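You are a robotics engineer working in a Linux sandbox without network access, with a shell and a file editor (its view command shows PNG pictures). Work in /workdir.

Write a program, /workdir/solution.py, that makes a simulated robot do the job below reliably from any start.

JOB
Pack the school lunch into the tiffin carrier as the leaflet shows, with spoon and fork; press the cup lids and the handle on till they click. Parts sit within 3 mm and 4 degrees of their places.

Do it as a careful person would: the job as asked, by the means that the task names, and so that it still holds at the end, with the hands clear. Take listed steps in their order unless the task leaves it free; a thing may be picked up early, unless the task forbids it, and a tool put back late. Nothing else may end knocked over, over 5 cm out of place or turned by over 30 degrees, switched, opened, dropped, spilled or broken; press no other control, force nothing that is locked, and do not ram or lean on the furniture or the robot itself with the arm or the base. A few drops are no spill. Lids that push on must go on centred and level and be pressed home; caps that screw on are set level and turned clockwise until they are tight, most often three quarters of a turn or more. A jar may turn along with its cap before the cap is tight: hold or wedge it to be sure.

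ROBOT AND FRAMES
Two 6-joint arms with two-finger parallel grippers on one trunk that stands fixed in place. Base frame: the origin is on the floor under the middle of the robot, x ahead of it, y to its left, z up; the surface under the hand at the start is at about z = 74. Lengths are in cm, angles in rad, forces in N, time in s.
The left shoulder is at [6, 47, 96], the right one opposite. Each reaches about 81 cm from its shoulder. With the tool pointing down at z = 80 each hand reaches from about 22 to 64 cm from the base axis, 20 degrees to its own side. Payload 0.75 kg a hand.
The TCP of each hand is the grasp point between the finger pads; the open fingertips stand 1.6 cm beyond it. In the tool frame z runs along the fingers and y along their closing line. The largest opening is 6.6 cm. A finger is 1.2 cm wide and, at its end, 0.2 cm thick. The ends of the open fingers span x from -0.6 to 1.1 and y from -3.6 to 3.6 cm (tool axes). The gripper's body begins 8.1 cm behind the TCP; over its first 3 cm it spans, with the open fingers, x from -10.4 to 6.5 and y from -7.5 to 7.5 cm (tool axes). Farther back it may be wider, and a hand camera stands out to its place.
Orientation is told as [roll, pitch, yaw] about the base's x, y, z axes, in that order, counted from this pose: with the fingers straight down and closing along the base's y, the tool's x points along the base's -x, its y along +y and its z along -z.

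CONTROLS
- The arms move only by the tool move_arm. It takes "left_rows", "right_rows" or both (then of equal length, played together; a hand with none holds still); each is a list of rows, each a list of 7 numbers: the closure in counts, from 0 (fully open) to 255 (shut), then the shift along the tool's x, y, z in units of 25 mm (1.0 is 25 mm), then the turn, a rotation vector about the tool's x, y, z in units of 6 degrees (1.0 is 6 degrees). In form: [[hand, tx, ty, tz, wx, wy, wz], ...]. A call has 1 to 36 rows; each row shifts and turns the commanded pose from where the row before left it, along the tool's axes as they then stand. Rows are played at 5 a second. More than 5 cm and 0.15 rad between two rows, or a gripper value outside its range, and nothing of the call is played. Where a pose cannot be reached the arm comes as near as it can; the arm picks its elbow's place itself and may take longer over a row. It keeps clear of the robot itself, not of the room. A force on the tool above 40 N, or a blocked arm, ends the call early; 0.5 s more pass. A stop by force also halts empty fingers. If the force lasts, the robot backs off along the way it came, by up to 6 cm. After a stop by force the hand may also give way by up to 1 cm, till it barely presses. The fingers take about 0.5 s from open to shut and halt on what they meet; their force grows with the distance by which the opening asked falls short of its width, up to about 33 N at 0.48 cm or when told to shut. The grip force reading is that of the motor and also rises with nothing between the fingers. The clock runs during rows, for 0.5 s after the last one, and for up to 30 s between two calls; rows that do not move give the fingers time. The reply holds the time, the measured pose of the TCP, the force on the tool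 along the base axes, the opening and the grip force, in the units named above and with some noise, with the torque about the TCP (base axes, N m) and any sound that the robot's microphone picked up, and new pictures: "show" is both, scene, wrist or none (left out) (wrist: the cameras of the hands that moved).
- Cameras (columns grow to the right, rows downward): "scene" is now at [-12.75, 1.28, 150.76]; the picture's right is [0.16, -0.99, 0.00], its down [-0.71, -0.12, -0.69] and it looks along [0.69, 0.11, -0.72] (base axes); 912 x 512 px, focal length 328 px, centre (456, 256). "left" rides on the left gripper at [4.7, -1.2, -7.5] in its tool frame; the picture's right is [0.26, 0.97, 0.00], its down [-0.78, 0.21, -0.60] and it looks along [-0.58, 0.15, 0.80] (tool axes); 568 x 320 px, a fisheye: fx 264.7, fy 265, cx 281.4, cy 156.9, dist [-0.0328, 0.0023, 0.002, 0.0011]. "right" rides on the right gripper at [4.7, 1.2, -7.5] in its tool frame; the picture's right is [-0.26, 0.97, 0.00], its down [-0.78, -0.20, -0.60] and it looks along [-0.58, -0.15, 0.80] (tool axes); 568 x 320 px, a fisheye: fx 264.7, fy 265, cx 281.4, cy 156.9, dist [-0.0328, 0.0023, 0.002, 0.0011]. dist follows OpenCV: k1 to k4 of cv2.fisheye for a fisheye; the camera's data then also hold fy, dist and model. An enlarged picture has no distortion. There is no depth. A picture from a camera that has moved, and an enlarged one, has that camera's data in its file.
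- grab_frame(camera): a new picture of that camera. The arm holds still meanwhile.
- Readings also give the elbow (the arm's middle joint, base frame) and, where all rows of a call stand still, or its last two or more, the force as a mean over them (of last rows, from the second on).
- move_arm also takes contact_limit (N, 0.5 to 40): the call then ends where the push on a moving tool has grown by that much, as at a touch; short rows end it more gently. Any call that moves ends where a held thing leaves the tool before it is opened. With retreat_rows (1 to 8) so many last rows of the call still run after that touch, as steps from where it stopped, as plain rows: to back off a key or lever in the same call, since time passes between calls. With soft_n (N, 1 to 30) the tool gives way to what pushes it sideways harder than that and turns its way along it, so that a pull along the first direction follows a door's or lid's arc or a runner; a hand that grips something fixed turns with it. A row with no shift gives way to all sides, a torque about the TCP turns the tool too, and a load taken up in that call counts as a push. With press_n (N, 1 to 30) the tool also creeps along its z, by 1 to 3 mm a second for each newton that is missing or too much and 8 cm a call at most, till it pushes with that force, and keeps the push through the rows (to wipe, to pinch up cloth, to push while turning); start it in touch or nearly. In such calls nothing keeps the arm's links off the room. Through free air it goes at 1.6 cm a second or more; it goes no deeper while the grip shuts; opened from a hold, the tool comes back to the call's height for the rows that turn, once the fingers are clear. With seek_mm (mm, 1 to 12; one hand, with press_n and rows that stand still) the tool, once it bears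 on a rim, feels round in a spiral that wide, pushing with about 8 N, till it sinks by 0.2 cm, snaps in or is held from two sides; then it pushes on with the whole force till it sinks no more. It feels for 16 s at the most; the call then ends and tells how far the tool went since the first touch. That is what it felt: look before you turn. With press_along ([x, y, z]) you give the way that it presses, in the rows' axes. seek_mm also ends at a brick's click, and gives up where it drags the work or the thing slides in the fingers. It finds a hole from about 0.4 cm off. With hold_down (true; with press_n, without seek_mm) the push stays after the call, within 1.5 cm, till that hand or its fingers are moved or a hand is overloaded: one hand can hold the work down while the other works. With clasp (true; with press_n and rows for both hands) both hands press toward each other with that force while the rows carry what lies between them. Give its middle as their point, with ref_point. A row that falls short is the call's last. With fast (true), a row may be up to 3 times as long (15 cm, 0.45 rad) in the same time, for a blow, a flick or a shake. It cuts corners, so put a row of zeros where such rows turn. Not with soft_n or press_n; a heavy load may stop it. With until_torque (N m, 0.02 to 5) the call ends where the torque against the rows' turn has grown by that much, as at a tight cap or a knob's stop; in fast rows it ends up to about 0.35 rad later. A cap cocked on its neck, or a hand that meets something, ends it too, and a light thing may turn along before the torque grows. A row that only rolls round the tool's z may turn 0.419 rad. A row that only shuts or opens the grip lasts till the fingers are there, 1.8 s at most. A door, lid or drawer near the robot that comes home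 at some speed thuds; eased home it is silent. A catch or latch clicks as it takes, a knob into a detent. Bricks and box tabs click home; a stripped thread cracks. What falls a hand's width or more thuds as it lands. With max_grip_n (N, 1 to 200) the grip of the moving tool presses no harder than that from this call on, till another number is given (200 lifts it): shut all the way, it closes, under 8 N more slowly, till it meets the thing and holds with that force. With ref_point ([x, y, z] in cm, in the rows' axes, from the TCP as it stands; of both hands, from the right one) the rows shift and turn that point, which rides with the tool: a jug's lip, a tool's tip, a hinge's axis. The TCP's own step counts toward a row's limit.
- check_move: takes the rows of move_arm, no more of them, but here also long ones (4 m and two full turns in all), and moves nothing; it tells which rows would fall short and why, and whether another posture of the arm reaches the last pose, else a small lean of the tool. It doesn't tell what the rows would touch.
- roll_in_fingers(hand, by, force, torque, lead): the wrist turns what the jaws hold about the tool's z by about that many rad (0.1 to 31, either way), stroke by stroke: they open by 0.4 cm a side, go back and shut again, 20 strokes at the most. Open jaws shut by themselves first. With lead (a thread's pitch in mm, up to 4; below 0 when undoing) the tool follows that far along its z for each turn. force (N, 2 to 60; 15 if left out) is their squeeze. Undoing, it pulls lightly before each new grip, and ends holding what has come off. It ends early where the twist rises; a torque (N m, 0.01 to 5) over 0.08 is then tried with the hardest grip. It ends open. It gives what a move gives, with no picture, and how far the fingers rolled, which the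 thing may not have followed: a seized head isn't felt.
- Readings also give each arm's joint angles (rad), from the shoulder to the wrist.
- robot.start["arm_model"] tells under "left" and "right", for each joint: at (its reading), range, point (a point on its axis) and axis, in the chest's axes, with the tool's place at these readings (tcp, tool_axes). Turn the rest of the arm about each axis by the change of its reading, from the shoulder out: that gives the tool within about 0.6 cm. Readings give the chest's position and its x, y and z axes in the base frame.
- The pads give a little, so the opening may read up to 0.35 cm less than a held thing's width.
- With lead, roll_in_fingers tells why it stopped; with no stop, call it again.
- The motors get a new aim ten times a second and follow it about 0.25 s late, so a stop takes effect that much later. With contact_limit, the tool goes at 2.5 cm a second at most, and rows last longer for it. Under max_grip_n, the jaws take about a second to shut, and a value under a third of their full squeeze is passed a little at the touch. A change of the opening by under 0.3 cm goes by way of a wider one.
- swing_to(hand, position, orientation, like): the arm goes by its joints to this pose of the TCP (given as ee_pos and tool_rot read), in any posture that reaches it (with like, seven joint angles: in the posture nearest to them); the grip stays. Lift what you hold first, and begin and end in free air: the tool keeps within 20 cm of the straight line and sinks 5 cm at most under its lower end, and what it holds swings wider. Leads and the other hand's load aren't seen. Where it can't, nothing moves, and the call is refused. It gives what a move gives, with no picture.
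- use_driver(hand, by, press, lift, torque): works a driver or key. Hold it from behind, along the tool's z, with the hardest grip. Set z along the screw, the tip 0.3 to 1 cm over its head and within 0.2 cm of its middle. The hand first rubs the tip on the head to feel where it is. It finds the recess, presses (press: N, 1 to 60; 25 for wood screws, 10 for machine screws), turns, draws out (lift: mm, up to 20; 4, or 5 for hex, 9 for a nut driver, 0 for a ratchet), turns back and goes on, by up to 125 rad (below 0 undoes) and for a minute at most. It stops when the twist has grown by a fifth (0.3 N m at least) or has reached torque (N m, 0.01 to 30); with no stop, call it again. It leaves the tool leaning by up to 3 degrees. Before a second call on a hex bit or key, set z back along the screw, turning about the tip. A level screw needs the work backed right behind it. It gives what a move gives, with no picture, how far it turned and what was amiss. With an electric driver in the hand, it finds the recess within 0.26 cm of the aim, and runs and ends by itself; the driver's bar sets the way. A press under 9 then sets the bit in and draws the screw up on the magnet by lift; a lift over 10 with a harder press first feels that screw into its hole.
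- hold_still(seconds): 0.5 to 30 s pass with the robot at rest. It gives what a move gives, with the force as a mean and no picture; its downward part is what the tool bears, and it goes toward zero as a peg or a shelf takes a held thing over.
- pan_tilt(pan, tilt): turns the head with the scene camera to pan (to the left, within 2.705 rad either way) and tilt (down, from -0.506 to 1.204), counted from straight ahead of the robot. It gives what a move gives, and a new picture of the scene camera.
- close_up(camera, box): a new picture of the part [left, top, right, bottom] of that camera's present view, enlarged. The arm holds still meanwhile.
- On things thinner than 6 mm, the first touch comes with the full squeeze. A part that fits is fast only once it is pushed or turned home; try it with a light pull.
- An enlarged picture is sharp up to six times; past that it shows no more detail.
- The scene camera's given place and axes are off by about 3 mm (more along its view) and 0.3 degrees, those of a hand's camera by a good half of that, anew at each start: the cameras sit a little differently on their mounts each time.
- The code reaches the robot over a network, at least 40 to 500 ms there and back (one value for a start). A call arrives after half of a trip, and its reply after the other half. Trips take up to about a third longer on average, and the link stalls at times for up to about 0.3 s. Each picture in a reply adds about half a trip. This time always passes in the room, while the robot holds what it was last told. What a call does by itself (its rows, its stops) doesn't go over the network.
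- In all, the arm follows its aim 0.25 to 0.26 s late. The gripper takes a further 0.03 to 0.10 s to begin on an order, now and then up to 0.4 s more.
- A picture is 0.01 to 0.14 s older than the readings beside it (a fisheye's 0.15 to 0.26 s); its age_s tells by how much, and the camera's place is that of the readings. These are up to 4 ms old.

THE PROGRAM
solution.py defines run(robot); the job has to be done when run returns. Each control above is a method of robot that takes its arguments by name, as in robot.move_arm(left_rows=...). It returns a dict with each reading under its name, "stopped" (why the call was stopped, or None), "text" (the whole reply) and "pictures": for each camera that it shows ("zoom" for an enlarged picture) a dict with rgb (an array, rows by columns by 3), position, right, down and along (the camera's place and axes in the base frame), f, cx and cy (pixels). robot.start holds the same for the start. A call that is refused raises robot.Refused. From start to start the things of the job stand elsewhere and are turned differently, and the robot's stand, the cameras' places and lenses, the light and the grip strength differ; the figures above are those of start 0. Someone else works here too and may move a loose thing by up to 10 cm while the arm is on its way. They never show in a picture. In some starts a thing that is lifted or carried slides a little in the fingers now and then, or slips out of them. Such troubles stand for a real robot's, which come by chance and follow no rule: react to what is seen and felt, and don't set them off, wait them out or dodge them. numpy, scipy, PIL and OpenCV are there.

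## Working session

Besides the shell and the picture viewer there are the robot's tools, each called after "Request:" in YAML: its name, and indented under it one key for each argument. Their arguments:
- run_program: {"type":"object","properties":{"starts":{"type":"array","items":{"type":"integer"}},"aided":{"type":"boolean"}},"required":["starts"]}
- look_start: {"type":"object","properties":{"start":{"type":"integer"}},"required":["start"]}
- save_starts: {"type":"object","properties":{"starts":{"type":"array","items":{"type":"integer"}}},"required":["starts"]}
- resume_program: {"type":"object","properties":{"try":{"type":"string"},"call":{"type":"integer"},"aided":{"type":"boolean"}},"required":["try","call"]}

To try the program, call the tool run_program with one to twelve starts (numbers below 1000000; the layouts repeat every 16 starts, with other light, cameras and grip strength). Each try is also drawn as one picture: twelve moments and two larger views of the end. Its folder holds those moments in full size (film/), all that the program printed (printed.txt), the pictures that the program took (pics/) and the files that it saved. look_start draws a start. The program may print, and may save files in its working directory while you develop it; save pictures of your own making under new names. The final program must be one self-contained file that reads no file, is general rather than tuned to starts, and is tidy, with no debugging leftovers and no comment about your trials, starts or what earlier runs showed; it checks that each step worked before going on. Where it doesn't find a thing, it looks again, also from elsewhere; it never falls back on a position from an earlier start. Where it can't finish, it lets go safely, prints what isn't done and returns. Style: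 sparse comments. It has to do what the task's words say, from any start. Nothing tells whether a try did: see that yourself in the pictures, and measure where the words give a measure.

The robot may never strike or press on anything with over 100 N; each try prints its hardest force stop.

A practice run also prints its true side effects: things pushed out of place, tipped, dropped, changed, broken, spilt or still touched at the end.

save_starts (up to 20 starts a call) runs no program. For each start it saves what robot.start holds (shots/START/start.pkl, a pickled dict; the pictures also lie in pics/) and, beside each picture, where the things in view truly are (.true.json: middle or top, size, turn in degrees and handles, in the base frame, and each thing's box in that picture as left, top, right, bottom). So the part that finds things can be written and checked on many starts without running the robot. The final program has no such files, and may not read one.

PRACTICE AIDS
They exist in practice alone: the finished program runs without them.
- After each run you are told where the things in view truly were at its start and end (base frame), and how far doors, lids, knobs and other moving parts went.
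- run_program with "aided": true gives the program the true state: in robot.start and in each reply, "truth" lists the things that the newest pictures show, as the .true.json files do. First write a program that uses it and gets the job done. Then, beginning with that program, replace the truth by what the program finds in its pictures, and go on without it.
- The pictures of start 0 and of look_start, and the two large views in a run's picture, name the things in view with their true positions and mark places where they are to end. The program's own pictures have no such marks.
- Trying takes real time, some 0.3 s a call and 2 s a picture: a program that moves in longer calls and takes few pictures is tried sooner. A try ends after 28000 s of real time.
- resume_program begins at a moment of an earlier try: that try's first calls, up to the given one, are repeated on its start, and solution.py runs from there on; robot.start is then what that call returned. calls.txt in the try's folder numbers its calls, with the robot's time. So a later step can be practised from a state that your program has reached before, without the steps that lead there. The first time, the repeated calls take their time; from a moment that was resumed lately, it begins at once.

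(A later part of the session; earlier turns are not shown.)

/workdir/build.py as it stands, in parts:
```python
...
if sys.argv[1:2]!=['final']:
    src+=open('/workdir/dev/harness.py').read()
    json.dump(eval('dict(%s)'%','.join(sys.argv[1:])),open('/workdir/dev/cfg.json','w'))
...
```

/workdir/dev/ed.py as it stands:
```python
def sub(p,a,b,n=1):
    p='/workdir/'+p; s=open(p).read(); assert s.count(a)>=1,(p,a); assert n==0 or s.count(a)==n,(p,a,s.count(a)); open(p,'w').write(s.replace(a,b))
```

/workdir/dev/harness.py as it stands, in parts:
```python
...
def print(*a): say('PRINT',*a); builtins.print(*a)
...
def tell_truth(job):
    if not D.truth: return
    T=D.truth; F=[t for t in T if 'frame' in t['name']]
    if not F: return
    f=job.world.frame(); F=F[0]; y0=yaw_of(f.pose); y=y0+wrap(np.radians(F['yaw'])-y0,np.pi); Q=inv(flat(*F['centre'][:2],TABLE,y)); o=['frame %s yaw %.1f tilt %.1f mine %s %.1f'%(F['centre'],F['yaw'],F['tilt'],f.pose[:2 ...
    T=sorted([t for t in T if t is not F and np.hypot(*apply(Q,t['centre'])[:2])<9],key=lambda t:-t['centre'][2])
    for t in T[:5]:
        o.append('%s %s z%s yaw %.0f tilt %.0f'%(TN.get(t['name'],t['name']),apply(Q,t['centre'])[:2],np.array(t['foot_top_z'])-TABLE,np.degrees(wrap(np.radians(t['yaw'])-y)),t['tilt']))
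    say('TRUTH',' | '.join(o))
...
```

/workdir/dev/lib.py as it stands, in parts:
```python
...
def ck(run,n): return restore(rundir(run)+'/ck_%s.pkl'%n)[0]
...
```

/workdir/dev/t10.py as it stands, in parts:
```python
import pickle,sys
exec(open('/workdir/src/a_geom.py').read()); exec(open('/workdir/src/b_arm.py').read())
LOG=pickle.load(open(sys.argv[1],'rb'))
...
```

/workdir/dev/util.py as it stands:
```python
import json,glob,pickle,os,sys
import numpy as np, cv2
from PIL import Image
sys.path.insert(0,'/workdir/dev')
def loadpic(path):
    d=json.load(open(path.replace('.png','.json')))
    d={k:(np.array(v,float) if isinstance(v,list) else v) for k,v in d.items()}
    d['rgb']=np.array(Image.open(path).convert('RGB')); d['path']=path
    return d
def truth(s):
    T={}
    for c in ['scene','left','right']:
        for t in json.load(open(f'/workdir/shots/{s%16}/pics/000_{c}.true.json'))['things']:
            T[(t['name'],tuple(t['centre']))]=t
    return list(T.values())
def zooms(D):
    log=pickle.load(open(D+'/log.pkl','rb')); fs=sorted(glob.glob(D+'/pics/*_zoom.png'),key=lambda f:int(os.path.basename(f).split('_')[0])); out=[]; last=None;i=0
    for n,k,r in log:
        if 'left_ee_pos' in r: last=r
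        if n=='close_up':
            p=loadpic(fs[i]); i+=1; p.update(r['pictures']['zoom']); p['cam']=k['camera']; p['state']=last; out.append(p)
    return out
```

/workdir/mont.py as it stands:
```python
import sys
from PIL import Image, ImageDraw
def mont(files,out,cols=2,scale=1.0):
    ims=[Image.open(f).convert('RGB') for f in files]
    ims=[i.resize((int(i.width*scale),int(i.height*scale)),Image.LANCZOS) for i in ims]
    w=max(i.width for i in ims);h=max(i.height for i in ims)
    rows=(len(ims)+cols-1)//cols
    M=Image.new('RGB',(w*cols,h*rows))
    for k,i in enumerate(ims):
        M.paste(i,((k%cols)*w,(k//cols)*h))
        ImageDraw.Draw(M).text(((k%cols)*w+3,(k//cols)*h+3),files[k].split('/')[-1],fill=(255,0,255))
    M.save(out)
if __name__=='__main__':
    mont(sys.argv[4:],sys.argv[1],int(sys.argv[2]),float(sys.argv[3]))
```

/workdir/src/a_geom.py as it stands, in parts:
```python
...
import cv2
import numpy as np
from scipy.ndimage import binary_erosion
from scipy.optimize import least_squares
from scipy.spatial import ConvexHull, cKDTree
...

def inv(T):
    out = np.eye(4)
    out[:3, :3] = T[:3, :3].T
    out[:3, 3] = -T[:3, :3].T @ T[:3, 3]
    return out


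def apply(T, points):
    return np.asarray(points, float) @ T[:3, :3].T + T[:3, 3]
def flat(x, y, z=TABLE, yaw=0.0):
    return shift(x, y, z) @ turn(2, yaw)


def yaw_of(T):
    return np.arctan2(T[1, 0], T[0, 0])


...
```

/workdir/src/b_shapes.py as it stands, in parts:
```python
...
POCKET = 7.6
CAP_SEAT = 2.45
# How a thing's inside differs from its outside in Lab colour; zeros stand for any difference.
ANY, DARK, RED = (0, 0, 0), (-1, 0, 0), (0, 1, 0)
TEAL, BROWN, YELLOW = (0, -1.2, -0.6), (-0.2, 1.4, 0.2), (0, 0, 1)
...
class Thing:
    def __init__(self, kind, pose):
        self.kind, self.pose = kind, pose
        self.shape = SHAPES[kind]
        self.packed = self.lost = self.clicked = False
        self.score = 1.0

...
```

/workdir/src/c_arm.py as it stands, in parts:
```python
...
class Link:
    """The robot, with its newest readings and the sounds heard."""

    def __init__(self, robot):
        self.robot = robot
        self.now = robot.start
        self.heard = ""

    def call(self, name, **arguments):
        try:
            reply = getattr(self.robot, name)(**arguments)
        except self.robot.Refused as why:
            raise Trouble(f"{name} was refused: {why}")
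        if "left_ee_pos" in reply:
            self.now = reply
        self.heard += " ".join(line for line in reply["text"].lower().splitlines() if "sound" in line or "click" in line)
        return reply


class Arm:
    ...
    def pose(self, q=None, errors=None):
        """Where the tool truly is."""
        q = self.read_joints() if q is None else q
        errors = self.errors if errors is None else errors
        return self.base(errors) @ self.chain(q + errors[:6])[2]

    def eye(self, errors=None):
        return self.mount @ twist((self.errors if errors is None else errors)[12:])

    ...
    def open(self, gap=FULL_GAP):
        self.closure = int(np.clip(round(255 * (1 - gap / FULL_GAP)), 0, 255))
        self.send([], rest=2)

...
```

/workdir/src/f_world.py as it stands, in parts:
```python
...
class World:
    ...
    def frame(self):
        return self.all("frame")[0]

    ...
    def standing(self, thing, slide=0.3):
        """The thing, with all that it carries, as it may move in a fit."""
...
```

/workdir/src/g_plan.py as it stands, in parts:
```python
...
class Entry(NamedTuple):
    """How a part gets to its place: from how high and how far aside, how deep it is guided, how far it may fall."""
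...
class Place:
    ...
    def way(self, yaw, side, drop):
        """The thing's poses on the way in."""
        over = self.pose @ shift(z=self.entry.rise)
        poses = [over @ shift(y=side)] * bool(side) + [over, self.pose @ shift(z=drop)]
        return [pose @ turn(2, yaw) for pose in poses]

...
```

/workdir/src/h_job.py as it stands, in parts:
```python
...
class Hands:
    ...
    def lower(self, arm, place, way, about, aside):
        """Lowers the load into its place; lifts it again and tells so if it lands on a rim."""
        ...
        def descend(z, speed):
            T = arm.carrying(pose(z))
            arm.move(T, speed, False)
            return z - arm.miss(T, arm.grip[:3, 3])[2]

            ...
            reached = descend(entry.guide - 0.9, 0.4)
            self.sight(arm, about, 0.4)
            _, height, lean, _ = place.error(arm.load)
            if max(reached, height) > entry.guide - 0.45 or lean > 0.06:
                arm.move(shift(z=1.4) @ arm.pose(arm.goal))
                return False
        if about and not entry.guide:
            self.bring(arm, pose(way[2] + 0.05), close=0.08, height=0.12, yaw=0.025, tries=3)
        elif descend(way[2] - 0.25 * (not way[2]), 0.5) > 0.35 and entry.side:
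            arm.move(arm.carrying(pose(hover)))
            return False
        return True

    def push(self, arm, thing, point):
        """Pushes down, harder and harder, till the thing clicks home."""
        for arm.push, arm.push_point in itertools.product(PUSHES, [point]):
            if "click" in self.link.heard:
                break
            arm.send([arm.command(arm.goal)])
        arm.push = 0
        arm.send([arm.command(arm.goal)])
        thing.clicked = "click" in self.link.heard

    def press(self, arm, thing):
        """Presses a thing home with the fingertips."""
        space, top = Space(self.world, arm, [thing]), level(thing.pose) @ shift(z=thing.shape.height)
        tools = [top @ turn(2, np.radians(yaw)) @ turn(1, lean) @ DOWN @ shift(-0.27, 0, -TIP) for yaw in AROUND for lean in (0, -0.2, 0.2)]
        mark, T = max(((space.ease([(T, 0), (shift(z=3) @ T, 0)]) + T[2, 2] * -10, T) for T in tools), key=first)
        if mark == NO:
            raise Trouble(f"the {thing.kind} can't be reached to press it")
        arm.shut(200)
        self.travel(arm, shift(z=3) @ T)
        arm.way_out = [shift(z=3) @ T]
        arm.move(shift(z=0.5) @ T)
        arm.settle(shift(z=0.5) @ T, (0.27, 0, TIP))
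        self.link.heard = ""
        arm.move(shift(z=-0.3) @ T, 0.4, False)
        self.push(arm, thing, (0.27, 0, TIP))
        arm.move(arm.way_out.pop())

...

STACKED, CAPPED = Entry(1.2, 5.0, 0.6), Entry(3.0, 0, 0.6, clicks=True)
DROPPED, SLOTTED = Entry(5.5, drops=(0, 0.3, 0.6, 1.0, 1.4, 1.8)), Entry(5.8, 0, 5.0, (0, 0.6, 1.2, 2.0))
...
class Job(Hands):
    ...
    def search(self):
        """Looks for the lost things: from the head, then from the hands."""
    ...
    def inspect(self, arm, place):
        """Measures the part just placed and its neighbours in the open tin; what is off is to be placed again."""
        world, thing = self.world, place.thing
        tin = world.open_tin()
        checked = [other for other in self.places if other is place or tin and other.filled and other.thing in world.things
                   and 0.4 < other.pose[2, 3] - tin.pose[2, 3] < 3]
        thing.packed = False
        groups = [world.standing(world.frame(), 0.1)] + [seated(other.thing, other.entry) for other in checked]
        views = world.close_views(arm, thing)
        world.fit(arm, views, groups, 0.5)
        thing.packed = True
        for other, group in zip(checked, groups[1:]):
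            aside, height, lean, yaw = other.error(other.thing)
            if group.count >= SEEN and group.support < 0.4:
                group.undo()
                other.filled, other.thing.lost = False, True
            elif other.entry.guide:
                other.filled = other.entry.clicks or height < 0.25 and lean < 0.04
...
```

```bash
cd /workdir/runs; grep -E "push|PLACED|TRUTH|lower|error" 017_start12/log.txt | tail -42 | cut -c1-420
```

```text
  91  233.1 PLACED egg True try 1
  91  233.1 TRUTH frame [52.9, 22.5, 83.8] yaw -90.0 tilt 0.0 mine [52.69 22.85] -90.3 | egg [0.  2.4] z[3.2 5.1] yaw 0 tilt 0 | noodle tin [ 0.1 -0.1] z[0.4 6. ] yaw -173 tilt 0
 114  284.7   lower True (0, 0)
 118  288.4   error egg [-0.05 -0.04 -0.01] aside 0.07 h -0.01 lean 0.4 yaw 2.2
 118  288.4   error egg [-0.04 -0.06 -0.05] aside 0.05 h -0.05 lean 1.2 yaw 1.4
 118  288.4 PLACED egg True try 1
 118  288.4 TRUTH frame [52.9, 22.5, 83.8] yaw -90.0 tilt 0.0 mine [52.73 22.83] -90.5 | egg [0.  2.4] z[3.2 5.1] yaw 0 tilt 0 | egg [ 0.  -2.5] z[3.2 5.1] yaw 179 tilt 0 | noodle tin [ 0.1 -0.1] z[0.4 6. ] yaw -173 tilt 0
 142  339.8   lower True (0, 0)
 146  343.7   error plain tin [ 0.18 -0.04  0.27] aside 0.23 h 0.27 lean 2.2 yaw 0.0
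 146  343.7 PLACED plain tin False try 1
 146  343.7 TRUTH frame [52.9, 22.5, 83.8] yaw -90.0 tilt 0.0 mine [52.79 22.86] -89.8 | plain tin [0.1 0.1] z[ 5.3 11.5] yaw 106 tilt 2 | egg [0.  2.5] z[3.2 5.1] yaw 0 tilt 0 | egg [ 0.  -2.5] z[3.2 5.1] yaw 179 tilt 0 | noodle tin [0.1 0. ] z[0.4 6. ] yaw -173 tilt 0
 163  370.9   lower True (0, 0)
 167  374.6   error plain tin [0.12 0.05 0.02] aside 0.13 h 0.02 lean 0.5 yaw 0.0
 167  374.6 PLACED plain tin True try 2
 167  374.6 TRUTH frame [52.9, 22.5, 83.8] yaw -90.0 tilt 0.0 mine [52.76 22.85] -89.8 | plain tin [0.1 0.1] z[ 5.4 11. ] yaw 97 tilt 0 | egg [0.  2.5] z[3.2 5.1] yaw 0 tilt 0 | egg [ 0.  -2.4] z[3.2 5.1] yaw 179 tilt 0 | noodle tin [0.1 0. ] z[0.4 6. ] yaw -173 tilt 0
 190  419.4   lower True (0, 0)
 194  422.9   error sauce cup [ 0.04 -0.02  0.01] aside 0.05 h 0.01 lean 0.0 yaw 0.0
 194  422.9 PLACED sauce cup True try 1
 194  422.9 TRUTH frame [52.9, 22.5, 83.8] yaw -90.0 tilt 0.0 mine [52.78 22.85] -90.1 | plain tin [0.1 0.1] z[ 5.4 11. ] yaw 97 tilt 0 | sauce cup [2.7 0. ] z[6.2 9.3] yaw 128 tilt 0 | egg [0.  2.5] z[3.2 5.1] yaw 0 tilt 0 | egg [ 0.  -2.4] z[3.2 5.1] yaw 179 tilt 0 | noodle tin [0.1 0. ] z[0.4 6. ] yaw -173 tilt 0
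 220  477.5   lower True (0, 0)
 224  481.1   error sauce cup [-0.02 -0.    0.01] aside 0.02 h 0.01 lean 0.0 yaw 0.0
 224  481.1   error stew cup [-0.1  -0.07  0.06] aside 0.13 h 0.06 lean 0.0 yaw 0.0
 224  481.1 PLACED stew cup True try 1
 224  481.1 TRUTH frame [52.9, 22.5, 83.8] yaw -90.0 tilt 0.0 mine [52.71 22.85] -90.3 | plain tin [0. 0.] z[ 5.4 11. ] yaw 97 tilt 0 | stew cup [-2.8 -0.1] z[6.2 9.3] yaw 100 tilt 0 | sauce cup [ 2.7 -0.1] z[6.2 9.3] yaw 128 tilt 0 | egg [0.  2.5] z[3.2 5.1] yaw 0 tilt 0 | egg [ 0.  -2.4] z[3.2 5.1] yaw 179 tilt 0
 251  542.0   lower True (0, 0)
 253  544.9   push 8 [52.5  19.9  84.55] F [2.5, -1.1, 9.2] gap 4.98
 254  546.3   push 14 [52.48 19.9  84.53] F [-3.2, 2.4, 10.5] gap 4.98
 255  547.6   push 20 [52.51 19.91 84.49] F [7.1, -2.2, 14.8] gap 4.98
 256  548.9   push 26 [52.49 19.9  84.47] F [-1.2, 0.2, 16.3] gap 4.98
 257  550.2   push 32 [52.48 19.9  84.46] F [1.2, 0.4, 20.1] gap 4.98
 262  555.2   error sauce cup [-0.11 -0.05  0.13] aside 0.12 h 0.13 lean 0.0 yaw 0.0
 262  555.2   error stew cup [-0.1   0.07  0.09] aside 0.13 h 0.10 lean 0.0 yaw 0.0
 262  555.2   error cup lid [-0.22 -0.04 -0.41] aside 0.21 h -0.41 lean 1.1 yaw 0.0
 268  569.3   push 8 [52.47 20.03 85.54] F [-0.3, 0.7, 11.6] gap 0.02
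 269  570.6   push 14 [52.49 20.02 85.52] F [5.8, -2.6, 16.0] gap 0.02
 270  571.9   push 20 [52.5  20.   85.51] F [5.2, -2.3, 18.3] gap 0.02
 271  573.1   push 26 [52.5 20.  85.5] F [-3.1, 2.0, 21.0] gap 0.02
 272  574.4   push 32 [52.51 19.99 85.48] F [0.0, 1.3, 25.1] gap 0.02
 274  577.9 PLACED cup lid False try 1
 274  577.9 TRUTH frame [52.9, 22.5, 83.8] yaw -90.0 tilt 0.0 mine [52.53 22.7 ] -88.4 | plain tin [ 0.1 -0.1] z[ 5.4 11. ] yaw 96 tilt 0 | stew cup [-2.8 -0.1] z[6.2 9.3] yaw 99 tilt 0 | sauce cup [ 2.8 -0.1] z[6.2 9.3] yaw 128 tilt 0 | egg [0.  2.5] z[3.2 5.1] yaw 0 tilt 0 | egg [ 0.  -2.5] z[3.2 5.1] yaw 179 tilt 0
 278  584.9 TRUTH frame [52.9, 22.5, 83.8] yaw -90.0 tilt 0.0 mine [51.33 22.3 ] -77.3 | plain tin [ 0.1 -0.1] z[ 5.4 11. ] yaw 96 tilt 0 | stew cup [-2.8 -0.1] z[6.2 9.3] yaw 99 tilt 0 | sauce cup [ 2.8 -0.1] z[6.2 9.3] yaw 128 tilt 0 | egg [0.  2.5] z[3.2 5.1] yaw 0 tilt 0 | egg [ 0.  -2.5] z[3.2 5.1] yaw 179 tilt 0
 280  623.0 TRUTH frame [52.9, 22.5, 83.8] yaw -90.0 tilt 0.0 mine [51.33 22.3 ] -77.3 | plain tin [ 0.1 -0.1] z[ 5.4 11. ] yaw 96 tilt 0 | stew cup [-2.8 -0.1] z[6.2 9.3] yaw 99 tilt 0 | sauce cup [ 2.8 -0.1] z[6.2 9.3] yaw 128 tilt 0 | egg [0.  2.5] z[3.2 5.1] yaw 0 tilt 0 | egg [ 0.  -2.5] z[3.2 5.1] yaw 179 tilt 0
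```

```bash
cd /workdir/runs; for s in 3 6 12; do echo == $s; grep -B4 -A3 "snap" 017_start$s/log.txt | cut -c1-200; done; python3 - <<'E'
import pickle
L=pickle.load(open('/workdir/runs/017_start3/log.pkl','rb'))
for n,name,k,r in L:
    if n==209: print(k); print({a:b for a,b in r.items() if a!='text'}); print(r['text'])
E
```

```text
== 3
 206  411.6   settle True 0 [-0.02 0.05 0.10 | 0.4 0.0 0.0]
 207  414.6   move z10.9 [-0.01 -0.01 -0.02 | 0.1 0.3 0.0] F [2.5, -0.1, 2.7]
 207  414.6   lower True (0, 0)
 208  416.0   shut 4.99 32.1
 209  417.1 REPLY move_arm None heard: snap
 209  417.1   push 8 [52.69 19.22 84.72] F [3.5, -1.0, 6.9] gap 4.99
 210  418.2   push 14 [52.65 19.25 84.7 ] F [-1.7, 0.5, 9.7] gap 4.99
 211  419.2   push 20 [52.64 19.24 84.7 ] F [-0.1, 0.1, 12.3] gap 4.99
== 6
 257  536.2   settle True 3 [0.01 0.03 -0.05 | -0.3 -0.2 -0.1]
 258  538.2   move z10.8 [0.05 -0.05 -0.01 | 0.1 -0.4 -0.1] F [1.4, -1.1, 2.9]
 258  538.2   lower True (0, 0)
 259  539.6   shut 4.95 31.6
 260  540.6 REPLY move_arm None heard: snap
 260  540.6   push 8 [53.9  19.83 84.53] F [-1.3, 0.6, 6.3] gap 4.95
 261  541.6   push 14 [53.89 19.84 84.55] F [-4.4, 2.7, 9.4] gap 4.94
 262  542.6   push 20 [53.88 19.85 84.54] F [1.1, 0.4, 13.1] gap 4.94
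== 12
 248  535.4   fit f0248 cam [0.02 0.00 0.08 | 0.0 0.1 -0.4] cup lid 0.71/116 [-0.02 0.02 0.03 | -0.1 -0.3 0.0] frame 0.58/580 [0.05 -0.04 0.00 | 0.0 0.0 0.5] sauce cup 0.69/16 [0.00 -0.03 -0.02 | 0.0 
 250  539.8   settle True 2 [-0.04 0.01 0.10 | 0.7 0.2 -0.1]
 251  542.0   move z10.7 [-0.04 -0.05 0.08 | 0.3 0.2 -0.2] F [1.5, -1.6, 3.9]
 251  542.0   lower True (0, 0)
 252  543.6 REPLY move_arm None heard: snap
 252  543.6   shut 4.98 31.6
 253  544.9   push 8 [52.5  19.9  84.55] F [2.5, -1.1, 9.2] gap 4.98
 254  546.3   push 14 [52.48 19.9  84.53] F [-3.2, 2.4, 10.5] gap 4.98
{'left_rows': [[255, 0.10078308912175019, -0.09993166487963663, 0.24661394124527192, 0.1260542355944964, 0.07504013555509519, -0.012508682556868553], [255, 0.0, 0.0, 0.0, 0.0, 0.0, 0.0]]}
{'stopped': None, 't': 417.1, 'left_ee_pos': [52.76, 19.4, 84.86], 'left_tool_rot': [0.014, -0.167, -1.648], 'left_force': [3.5, -1.0, 6.9], 'left_ft_torque': [0.02, 0.21, -0.1], 'left_finger_gap': 4.99, 'left_finger_force': 31.8, 'left_joint angles': [0.478, 0.726, 0.0, 1.182, 0.161, 1.161, -1.227], 'left_elbow': [27.52, 35.53, 114.48], 'right_ee_pos': [30.46, -35.48, 105.58], 'right_tool_rot': [-0.022, -0.033, 0.04], 'right_force': [0.8, -0.5, 0.3], 'right_ft_torque': [-0.01, 0.02, 0.03], 'right_finger_gap': 6.6, 'right_finger_force': 0.0, 'right_joint angles': [0.464, -0.305, 0.0, 1.906, -0.033, 1.522, 0.424], 'right_elbow': [3.02, -48.41, 126.63], "left joints allow a turn about the tool's z of": [1.745, -4.189], 'chest position': [-0.01, -0.0, 96.0], 'chest axes': [[1.0, 0.0, 0.0001], [0.0, 1.0, 0.0], [-0.0001, 0.0, 1.0]], 'head pan, tilt': [0.298, 0.798], 'heard': 'snap'}
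t: 417.1
left_ee_pos: [52.76, 19.4, 84.86]
left_tool_rot: [0.014, -0.167, -1.648]
left_force: [3.5, -1.0, 6.9]
left_ft_torque: [0.02, 0.21, -0.1]
left_finger_gap: 4.99
left_finger_force: 31.8
left_joint angles: [0.478, 0.726, 0.0, 1.182, 0.161, 1.161, -1.227]
left_elbow: [27.52, 35.53, 114.48]
right_ee_pos: [30.46, -35.48, 105.58]
right_tool_rot: [-0.022, -0.033, 0.04]
right_force: [0.8, -0.5, 0.3]
right_ft_torque: [-0.01, 0.02, 0.03]
right_finger_gap: 6.6
right_finger_force: 0.0
right_joint angles: [0.464, -0.305, 0.0, 1.906, -0.033, 1.522, 0.424]
right_elbow: [3.02, -48.41, 126.63]
left joints allow a turn about the tool's z of: [1.745, -4.189]
chest position: [-0.01, -0.0, 96.0]
chest axes: [[1.0, 0.0, 0.0001], [0.0, 1.0, 0.0], [-0.0001, 0.0, 1.0]]
head pan, tilt: [0.298, 0.798]
heard: snap
```

```bash
cd /workdir/runs; tail -n 32 017_start6/log.txt | cut -c1-330; echo; tail -n 12 017_start12/log.txt | cut -c1-330
```

```text
 333  647.4 CHECKPOINT 333 done 5 cpu 203 17:35 MB 484
 334  647.4 FIND egg False [49.85 15.47 77.51] -> [49.85 15.47 77.51]
 334  647.4 FIND egg False [66.64 28.52 77.57] -> [66.64 28.52 77.57]
 336  680.8 FIND egg False [49.85 15.47 77.51] -> [49.85 15.47 77.51]
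 336  680.8 FIND egg False [66.64 28.52 77.57] -> [66.64 28.52 77.57]
 337  680.8 FIND egg False [49.85 15.47 77.51] -> [49.85 15.47 77.51]
 337  680.8 FIND egg False [66.64 28.52 77.57] -> [66.64 28.52 77.57]
 339  703.2 FIND egg False [49.85 15.47 77.51] -> [49.85 15.47 77.51]
 339  703.2 FIND egg False [66.64 28.52 77.57] -> [66.64 28.52 77.57]
 341  717.4 FIND egg False [49.85 15.47 77.51] -> [49.85 15.47 77.51]
 341  717.4 FIND egg False [66.64 28.52 77.57] -> [66.64 28.52 77.57]
 343  730.1 FIND egg False [49.85 15.47 77.51] -> [49.85 15.47 77.51]
 343  730.1 FIND egg False [66.64 28.52 77.57] -> [66.64 28.52 77.57]
 345  742.3 FIND egg False [49.85 15.47 77.51] -> [49.85 15.47 77.51]
 345  742.3 FIND egg False [66.64 28.52 77.57] -> [66.64 28.52 77.57]
 347  757.3 FIND egg False [49.85 15.47 77.51] -> [49.85 15.47 77.51]
 347  757.3 FIND egg False [66.64 28.52 77.57] -> [66.64 28.52 77.57]
 349  768.8 FIND egg False [49.85 15.47 77.51] -> [49.85 15.47 77.51]
 349  768.8 FIND egg False [66.64 28.52 77.57] -> [66.64 28.52 77.57]
 351  780.8 FIND egg False [49.85 15.47 77.51] -> [49.85 15.47 77.51]
 351  780.8 FIND egg False [66.64 28.52 77.57] -> [66.64 28.52 77.57]
 354  798.0 FIND egg False [49.85 15.47 77.51] -> [49.85 15.47 77.51]
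 354  798.0 FIND egg False [66.64 28.52 77.57] -> [66.64 28.52 77.57]
 356  810.0 FIND egg False [49.85 15.47 77.51] -> [49.85 15.47 77.51]
 356  810.0 FIND egg False [66.64 28.52 77.57] -> [66.64 28.52 77.57]
 358  821.3 FIND egg False [49.85 15.47 77.51] -> [49.85 15.47 77.51]
 358  821.3 FIND egg False [66.64 28.52 77.57] -> [66.64 28.52 77.57]
 360  832.4 FIND egg False [49.85 15.47 77.51] -> [49.85 15.47 77.51]
 360  832.4 FIND egg False [66.64 28.52 77.57] -> [66.64 28.52 77.57]
 361  846.6 PRINT Stopping: I can't find: egg, egg
 361  846.6 PRINT left: ['stew cup', 'cup lid', 'cup lid', 'divided tin', 'fritter', 'fritter', 'fritter', 'fritter', 'lid', 'handle', 'spoon', 'fork']
 362  846.6 TRUTH frame [53.7, 22.9, 83.8] yaw -89.0 tilt 0.0 mine [47.62 24.39] -21.2 | plain tin [0.2 0.1] z[ 5.4 11. ] yaw 101 tilt 0 | stew cup [-2.7   0.05] z[6.2 9.3] yaw -64 tilt 0 | sauce cup [3.   0.25] z[6.2 9.3] yaw 153 tilt 0 | egg [ 0.16 -2.4 ] z[3.2 5.1] yaw -179 tilt 0 | egg [0.04 2.4 ] z[3.2 5.1] yaw 1 tilt 0

 274  577.9 PLACED cup lid False try 1
 274  577.9 TRUTH frame [52.9, 22.5, 83.8] yaw -90.0 tilt 0.0 mine [52.53 22.7 ] -88.4 | plain tin [ 0.1 -0.1] z[ 5.4 11. ] yaw 96 tilt 0 | stew cup [-2.8 -0.1] z[6.2 9.3] yaw 99 tilt 0 | sauce cup [ 2.8 -0.1] z[6.2 9.3] yaw 128 tilt 0 | egg [0.  2.5] z[3.2 5.1] yaw 0 tilt 0 | egg [ 0.  -2.5] z[3.2 5.1] yaw 179 tilt 0
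 274  577.9 CHECKPOINT 274 done 6 cpu 134 17:31 MB 465
 274  577.9 TAKE left cup lid [52.33 20.12 82.36] lean 20 w 5.0/5.5
 278  584.9   fit f0278 cam [0.08 -0.08 -0.05 | -0.2 0.1 -0.1] frame 0.28/481 [0.19 0.07 0.00 | 0.0 -0.0 -0.4]
 278  584.9 FIND frame True [52.53 22.7  73.99] -> [51.33 22.3  73.99]
 278  584.9 PRINT Trying again: something has been moved.
 278  584.9 TRUTH frame [52.9, 22.5, 83.8] yaw -90.0 tilt 0.0 mine [51.33 22.3 ] -77.3 | plain tin [ 0.1 -0.1] z[ 5.4 11. ] yaw 96 tilt 0 | stew cup [-2.8 -0.1] z[6.2 9.3] yaw 99 tilt 0 | sauce cup [ 2.8 -0.1] z[6.2 9.3] yaw 128 tilt 0 | egg [0.  2.5] z[3.2 5.1] yaw 0 tilt 0 | egg [ 0.  -2.5] z[3.2 5.1] yaw 179 tilt 0
 278  584.9 CHECKPOINT 278 done 6 cpu 142 17:32 MB 465
 278  584.9 PRINT Stopping: the cup lid is out of reach
 279  623.0 PRINT left: ['cup lid', 'cup lid', 'divided tin', 'fritter', 'fritter', 'fritter', 'fritter', 'lid', 'handle', 'spoon', 'fork']
 280  623.0 TRUTH frame [52.9, 22.5, 83.8] yaw -90.0 tilt 0.0 mine [51.33 22.3 ] -77.3 | plain tin [ 0.1 -0.1] z[ 5.4 11. ] yaw 96 tilt 0 | stew cup [-2.8 -0.1] z[6.2 9.3] yaw 99 tilt 0 | sauce cup [ 2.8 -0.1] z[6.2 9.3] yaw 128 tilt 0 | egg [0.  2.5] z[3.2 5.1] yaw 0 tilt 0 | egg [ 0.  -2.5] z[3.2 5.1] yaw 179 tilt 0
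```

```bash
cd /workdir; python3 mont.py pics/a.png 1 1.0 runs/017_start3/f0246.jpg runs/017_start3/f0287.jpg runs/017_start3/f0300.jpg
```

```text
(no output)
```

View /workdir/pics/a.png

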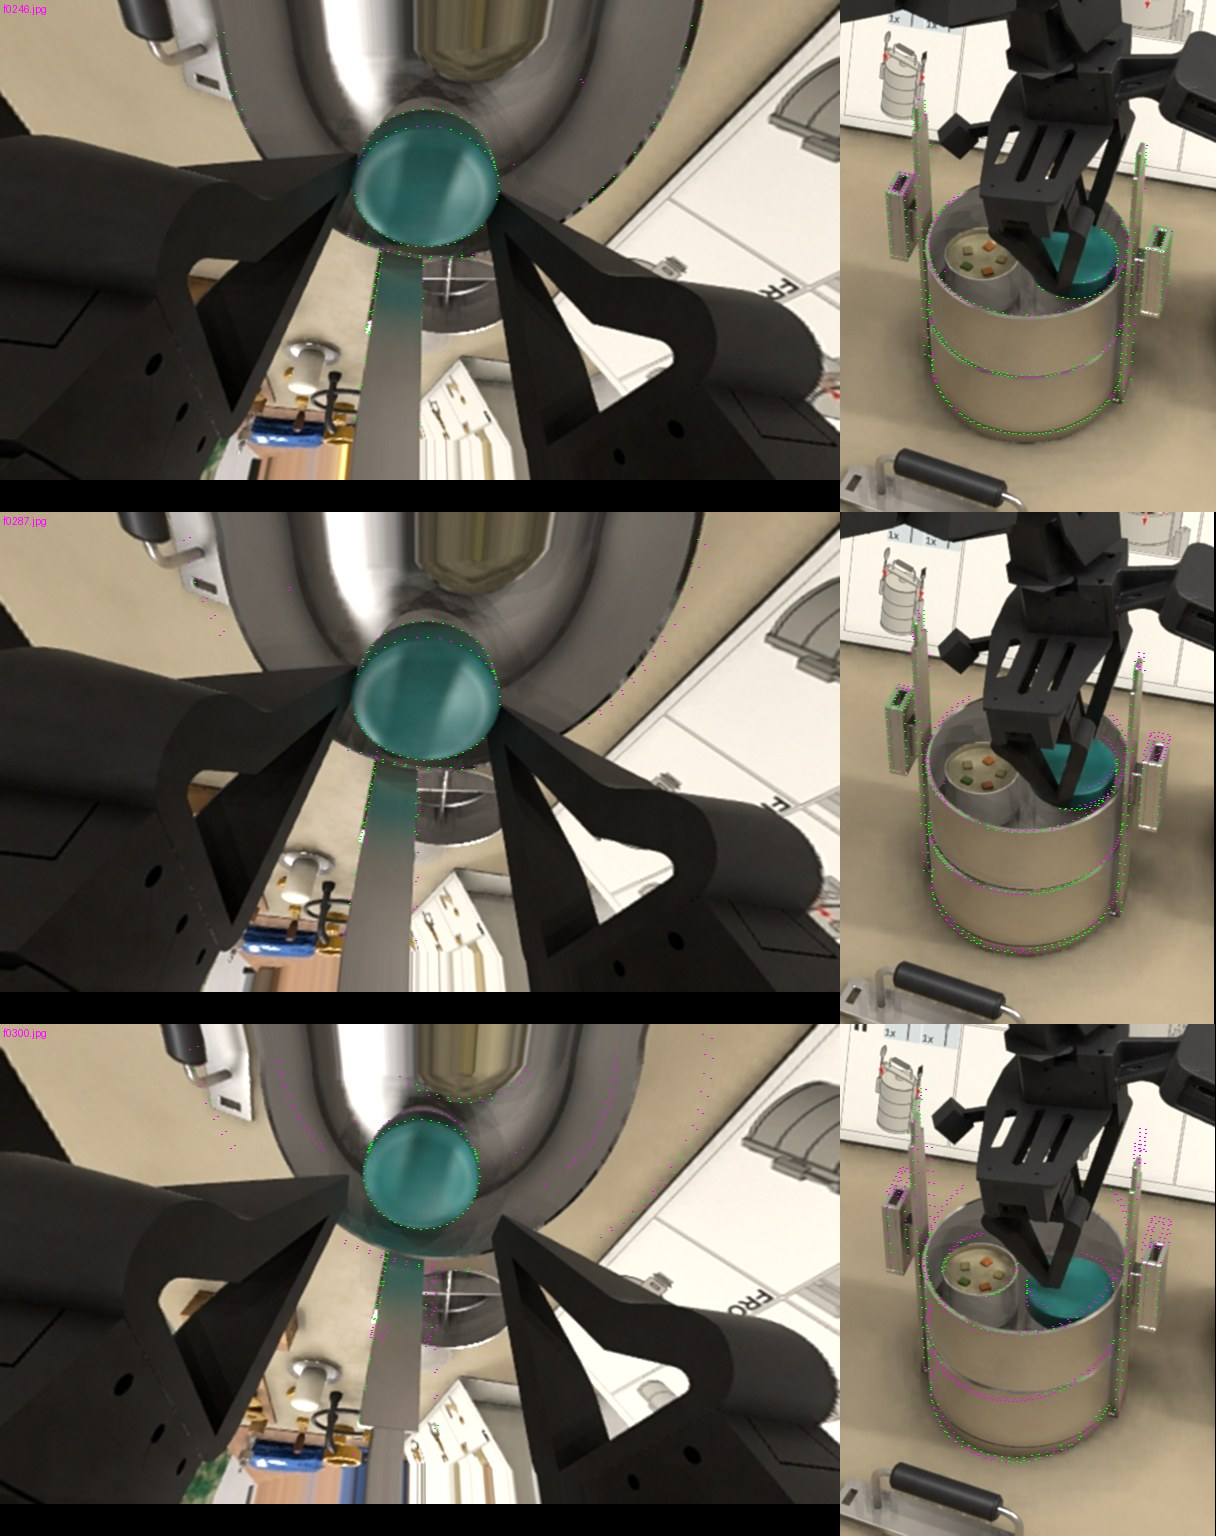

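```bash
cd /workdir/dev; export OMP_NUM_THREADS=1 OPENBLAS_NUM_THREADS=1; cat lib.py | head -70; cat ed.py; python3 - <<'E'
from lib import *
for c in (160,230,269,312):
    j=ck('017_start3',c)
    j=j[0] if isinstance(j,tuple) else j
    print(c,np.linalg.det(j.world.frame().pose))
E
```

```text
import glob,sys,os,pickle,time,json
sys.path.insert(0,'/workdir/dev')
for _f in sorted(glob.glob('/workdir/src/*.py')): exec(compile(open(_f).read(),_f,'exec'))
from util import loadpic,truth,zooms
from PIL import Image
np.set_printoptions(linewidth=200,suppress=True,precision=2)
def show(view,things,others=(),k=1,crop=None):
    im=np.clip(cv2.cvtColor(view.hsv,cv2.COLOR_HSV2RGB)*255,0,255).astype(np.uint8); im=cv2.resize(im,None,fx=k,fy=k,interpolation=cv2.INTER_CUBIC)
    allp=[]
    for t in things:
        m=view.outline(t,[*things,*others])
        if len(m)==0: continue
        P,u,n=view.normals(t.pose,m); o,s=view.peaks(u,n,m[:,9:],3); ok=((s>.2)&(abs(o)<np.maximum(1.1,.06*view.f/view.depth(P))[:,None])).any(1); allp.append(u)
        for p,g in zip((u+.5)*k-.5,ok): im[int(p[1]+.5):int(p[1]+.5)+1+(k>1.9),int(p[0]+.5):int(p[0]+.5)+1+(k>1.9)]=(0,255,0) if g else (255,0,255)
    if crop and allp:
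        u=np.vstack(allp)*k; a=np.maximum(u.min(0)-crop,0).astype(int); b=(u.max(0)+crop).astype(int); im=im[a[1]:b[1],a[0]:b[0]]
    return im
def sheet(ims,path='/workdir/pics/a.png',W=1600):
    rows=[[]]
    for im in ims:
        if sum(i.shape[1]+4 for i in rows[-1])+im.shape[1]>W and rows[-1]: rows.append([])
        rows[-1].append(im)
    R=[np.hstack([np.pad(i,((0,max(j.shape[0] for j in r)-i.shape[0]),(0,4),(0,0))) for i in r]) for r in rows]
    w=max(i.shape[1] for i in R); Image.fromarray(np.vstack([np.pad(i,((0,4),(0,w-i.shape[1]),(0,0))) for i in R])).save(path)
KIND={'tiffin carrier frame':'frame','tiffin carrier lid':'lid','boiled egg half':'egg','sweet rice fritter':'fritter','tiffin spoon':'spoon','tiffin fork':'fork','carrier handle':'handle'}
def true_things(s):
    out=[]
    for t in truth(s):
        k=KIND.get(t['name'],t['name'])
        if k not in SHAPES: continue
        c=t['centre']; z=t['foot_top_z'][0] if t['tilt']<4 else c[2]-SHAPES[k].height/2
        out.append(Thing(k,flat(c[0],c[1],z,np.radians(t['yaw']))))
    return out
def Head(): return Camera([0.35, 0.35, 0.6, 0.006, 0.006, 0.006])
class FakeRobot:
    class Refused(Exception): pass
    def __init__(s,start): s.start=start
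def restore(path):
    class U(pickle.Unpickler):
        def persistent_load(s,p):
            if p[0]=='solid': o=Solid.__new__(Solid); o.planes,o.corners=p[1:]; return o
            return SHAPES[p[1]] if p[0]=='shape' else globals()[p[1]](*p[2]) if p[0]=='tuple' else globals()[p[1]]
    return U(open(path,'rb')).load()
def rundir(run): return glob.glob('/workdir/runs/%s'%run+'*'*('_' not in run))[0]
def ck(run,n): return restore(rundir(run)+'/ck_%s.pkl'%n)[0]
@functools.lru_cache(None)
def picfiles(run):
    log=pickle.load(open(rundir(run)+'/log.pkl','rb')); cs=[e[0] for e in log if e[1] in('close_up','grab_frame','pan_tilt')]
    fs=sorted(glob.glob(rundir(run)+'/pics/*.png'),key=lambda f:int(os.path.basename(f).split('_')[0])); return dict(zip(cs[::-1],fs[::-1]))
def picture(run,call):
    f=picfiles(run)[call]; p=loadpic(f); return straightened(p) if 'dist' in p else p
def fitcase(run,n):
    """views, groups and things just before the fit at call n"""
    d=restore(rundir(run)+'/f%04d.pkl'%n); d['views']=[View(picture(run,v['call']),v['owner'],v['state'],v['blockers']) for v in d['views']]; return d
def fmt(T): x=untwist(T); return '[%.2f %.2f %.2f | %.1f %.1f %.1f]'%(*x[:3],*np.degrees(x[3:]))
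def draw_solid(im,view,solid,pose,k=1):
    for planes in solid.planes:
        P=solid.corners[np.abs((planes[:,:3]@solid.corners.T+planes[:,3:]).max(0))<2e-3]
        cv2.polylines(im,[cv2.convexHull(np.int32((view.project(apply(pose,P))+.5)*k))],True,(0,255,255),1)
    return im
def sub(p,a,b,n=1):
    p='/workdir/'+p; s=open(p).read(); assert s.count(a)>=1,(p,a); assert n==0 or s.count(a)==n,(p,a,s.count(a)); open(p,'w').write(s.replace(a,b))
160 1.0000000633421602
230 1.0004156742678059
269 1.0112840634050122
312 1.3538651537582342
```

```bash
cd /workdir/dev; python3 - <<'E'
from ed import sub
sub('src/a_geom.py','''def inv(T):
    out = np.eye(4)
    out[:3, :3] = T[:3, :3].T
    out[:3, 3] = -T[:3, :3].T @ T[:3, 3]
    return out


''','')
sub('src/a_geom.py','import numpy as np\n','import numpy as np\nfrom numpy.linalg import inv\n')
sub('src/b_shapes.py','CAP_SEAT = 2.45','CAP_SEAT = 2.2')
sub('src/b_shapes.py','ANY, DARK, RED = (0, 0, 0), (-1, 0, 0), (0, 1, 0)','ANY, DARK = (0, 0, 0), (-1, 0, 0)')
sub('src/c_arm.py','''    """The robot, with its newest readings and the sounds heard."""''','''    """The robot, with its newest readings, and whether something has clicked."""''')
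sub('src/c_arm.py','''        self.heard = ""
''','''        self.clicked = False
''')
sub('src/c_arm.py','''        self.heard += " ".join(line for line in reply["text"].lower().splitlines() if "sound" in line or "click" in line)
''','''        self.clicked |= bool(re.search("click|snap", str(reply.get("heard"))))
''')
sub('src/h_job.py','if "click" in self.link.heard:','if self.link.clicked:')
sub('src/h_job.py','thing.clicked = "click" in self.link.heard','thing.clicked = self.link.clicked')
sub('src/h_job.py','self.link.heard = ""','self.link.clicked = False',2)
sub('src/h_job.py','Entry(3.0, 0, 0.6, clicks=True)','Entry(3.2, 0, 0.9, clicks=True)')
sub('src/h_job.py','elif descend(way[2] - 0.25 * (not way[2]), 0.5) > 0.35 and entry.side:','elif descend(way[2] - 0.25 * (not way[2]), 0.5) > max(0.35, entry.guide - 0.35) and entry.guide:')
sub('src/h_job.py','''        thing.packed = False
        groups = [world.standing(world.frame(), 0.1)]''','''        thing.packed = False
        for other in checked:
            other.thing.pose = flat(*other.thing.pose[:2, 3], other.pose[2, 3], yaw_of(other.thing.pose))
        groups = [world.standing(world.frame(), 0.1)]''')
sub('dev/harness.py',"T=sorted([t for t in T if t is not F","T=sorted([t for t in T if t is not F")
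E
cd ..; python3 build.py
```

```text
(no output)
```

Request:
run_program:
  starts: [3,5]
  aided: true

```text
start 3: the program ran to its end; ended at 1178 s after 554 calls; force stops 0; side effects: none; picture: runs/018_start3/film.png
truly, at the start (base frame, cm): tiffin carrier frame middle [52.9, 22.5, 83.8], turned -90.0 degrees; noodle tin middle [59.5, 38.7, 76.8], turned 89.0 degrees; plain tin middle [56.0, 53.4, 76.8], turned 98.0 degrees; divided tin middle [59.1, 5.7, 76.8], turned 106.0 degrees; tiffin carrier lid middle [59.4, -11.0, 75.4], turned 88.0 degrees; boiled egg half middle [30.5, 30.1, 75.0], turned -145.0 degrees; boiled egg half middle [47.3, 34.8, 75.0], turned -93.0 degrees; sweet rice fritter middle [28.8, 44.6, 75.4], turned 18.0 degrees; sweet rice fritter middle [32.6, 38.1, 75.9], turned 105.0 degrees; sweet rice fritter middle [37.8, 48.5, 75.8], turned -54.0 degrees; sweet rice fritter middle [32.5, 60.0, 75.4], turned -30.0 degrees; stew cup middle [32.7, 2.2, 75.5], turned -165.0 degrees; sauce cup middle [44.4, 5.8, 75.5], turned 37.0 degrees; tiffin spoon middle [34.7, -8.1, 81.1], turned -89.0 degrees; tiffin fork middle [41.1, -8.0, 81.1], turned -89.0 degrees; carrier handle middle [40.6, 23.1, 76.4], turned 85.0 degrees
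truly, at the end (base frame, cm): tiffin carrier frame middle [54.0, 21.2, 83.8], turned -91.0 degrees; noodle tin middle [54.0, 21.1, 77.2], turned 17.0 degrees; plain tin middle [54.0, 21.1, 82.2], turned -3.0 degrees; divided tin middle [54.0, 21.0, 87.2], turned 84.0 degrees; tiffin carrier lid middle [59.4, -11.0, 75.4], turned 88.0 degrees; sweet rice fritter middle [56.3, 22.7, 86.6], turned -105.0 degrees; sweet rice fritter middle [51.2, 19.3, 86.6], turned -124.0 degrees; sweet rice fritter middle [55.6, 18.5, 86.6], turned 56.0 degrees; sweet rice fritter middle [52.1, 23.9, 86.6], turned -33.0 degrees; tiffin spoon middle [34.7, -8.1, 81.1], turned -89.0 degrees; tiffin fork middle [41.1, -8.0, 81.1], turned -89.0 degrees; carrier handle middle [40.6, 23.1, 76.4], turned 85.0 degrees; fine-holed die middle [34.4, -33.9, 76.3], turned 90.0 degrees; threaded spindle middle [34.4, -50.0, 79.6], turned 90.0 degrees; wide-holed die middle [34.4, -42.1, 76.3], turned 90.0 degrees; star die middle [34.4, -25.7, 76.3], turned 90.0 degrees
Trying again: the fritter is not where it was.
Trying again: the fritter is not where it was.
Trying again: the fritter is not between the fingers.
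Trying again: the fritter is not where it was.
Trying again: the fritter is not where it was.
Trying again: the fritter is not between the fingers.
Trying again: something has been moved.
Trying again: the fritter is not where it was.
Stopping: the fritter does not get to its place
left: ['fritter', 'fritter', 'lid', 'handle', 'spoon', 'fork']

start 5: the program ran to its end; ended at 734 s after 364 calls; force stops 0; side effects: none; picture: runs/018_start5/film.png
truly, at the start (base frame, cm): tiffin carrier frame middle [57.6, 27.2, 83.8], turned 175.0 degrees; noodle tin middle [57.9, 43.6, 76.8], turned -84.0 degrees; plain tin middle [60.1, 59.5, 76.8], turned 1.0 degrees; divided tin middle [55.6, 11.2, 76.8], turned 114.0 degrees; tiffin carrier lid middle [52.7, -4.5, 75.4], turned 95.0 degrees; boiled egg half middle [36.4, 58.3, 75.3], turned -5.0 degrees; boiled egg half middle [39.3, 51.2, 75.3], turned 98.0 degrees; sweet rice fritter middle [29.2, 57.5, 75.6], turned 84.0 degrees; sweet rice fritter middle [34.2, 27.4, 75.4], turned -70.0 degrees; sweet rice fritter middle [31.5, 35.3, 75.4], turned -62.0 degrees; sweet rice fritter middle [48.1, 42.5, 75.4], turned 95.0 degrees; stew cup middle [40.9, 18.9, 75.5], turned 89.0 degrees; sauce cup middle [43.6, 6.5, 75.5], turned 90.0 degrees; tiffin spoon middle [35.7, -2.4, 81.1], turned -104.0 degrees; tiffin fork middle [41.9, -4.0, 81.1], turned -104.0 degrees; carrier handle middle [43.2, 30.6, 76.4], turned -63.0 degrees
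truly, at the end (base frame, cm): tiffin carrier frame middle [57.6, 27.2, 83.8], turned 175.0 degrees; noodle tin middle [57.7, 27.1, 77.2], turned -98.0 degrees; plain tin middle [57.6, 27.1, 82.2], turned -44.0 degrees; divided tin middle [57.6, 27.1, 87.2], turned 177.0 degrees; tiffin carrier lid middle [52.7, -4.5, 75.4], turned 95.0 degrees; sweet rice fritter middle [55.9, 29.3, 86.6], turned 48.0 degrees; sweet rice fritter middle [34.2, 27.4, 75.4], turned -70.0 degrees; sweet rice fritter middle [31.5, 35.3, 75.4], turned -62.0 degrees; sweet rice fritter middle [59.9, 29.2, 86.6], turned -40.0 degrees; tiffin spoon middle [35.7, -2.4, 81.1], turned -104.0 degrees; tiffin fork middle [41.9, -4.0, 81.1], turned -104.0 degrees; carrier handle middle [43.2, 30.6, 76.4], turned -63.0 degrees; threaded spindle middle [34.4, -45.0, 79.6], turned 90.0 degrees; wide-holed die middle [34.4, -37.1, 76.3], turned 90.0 degrees; fine-holed die middle [34.4, -28.9, 76.3], turned 90.0 degrees; wooden die board middle [34.4, -32.5, 75.8], turned -90.0 degrees
Stopping: the fritter is out of reach
left: ['fritter', 'fritter', 'fritter', 'lid', 'handle', 'spoon', 'fork']
```

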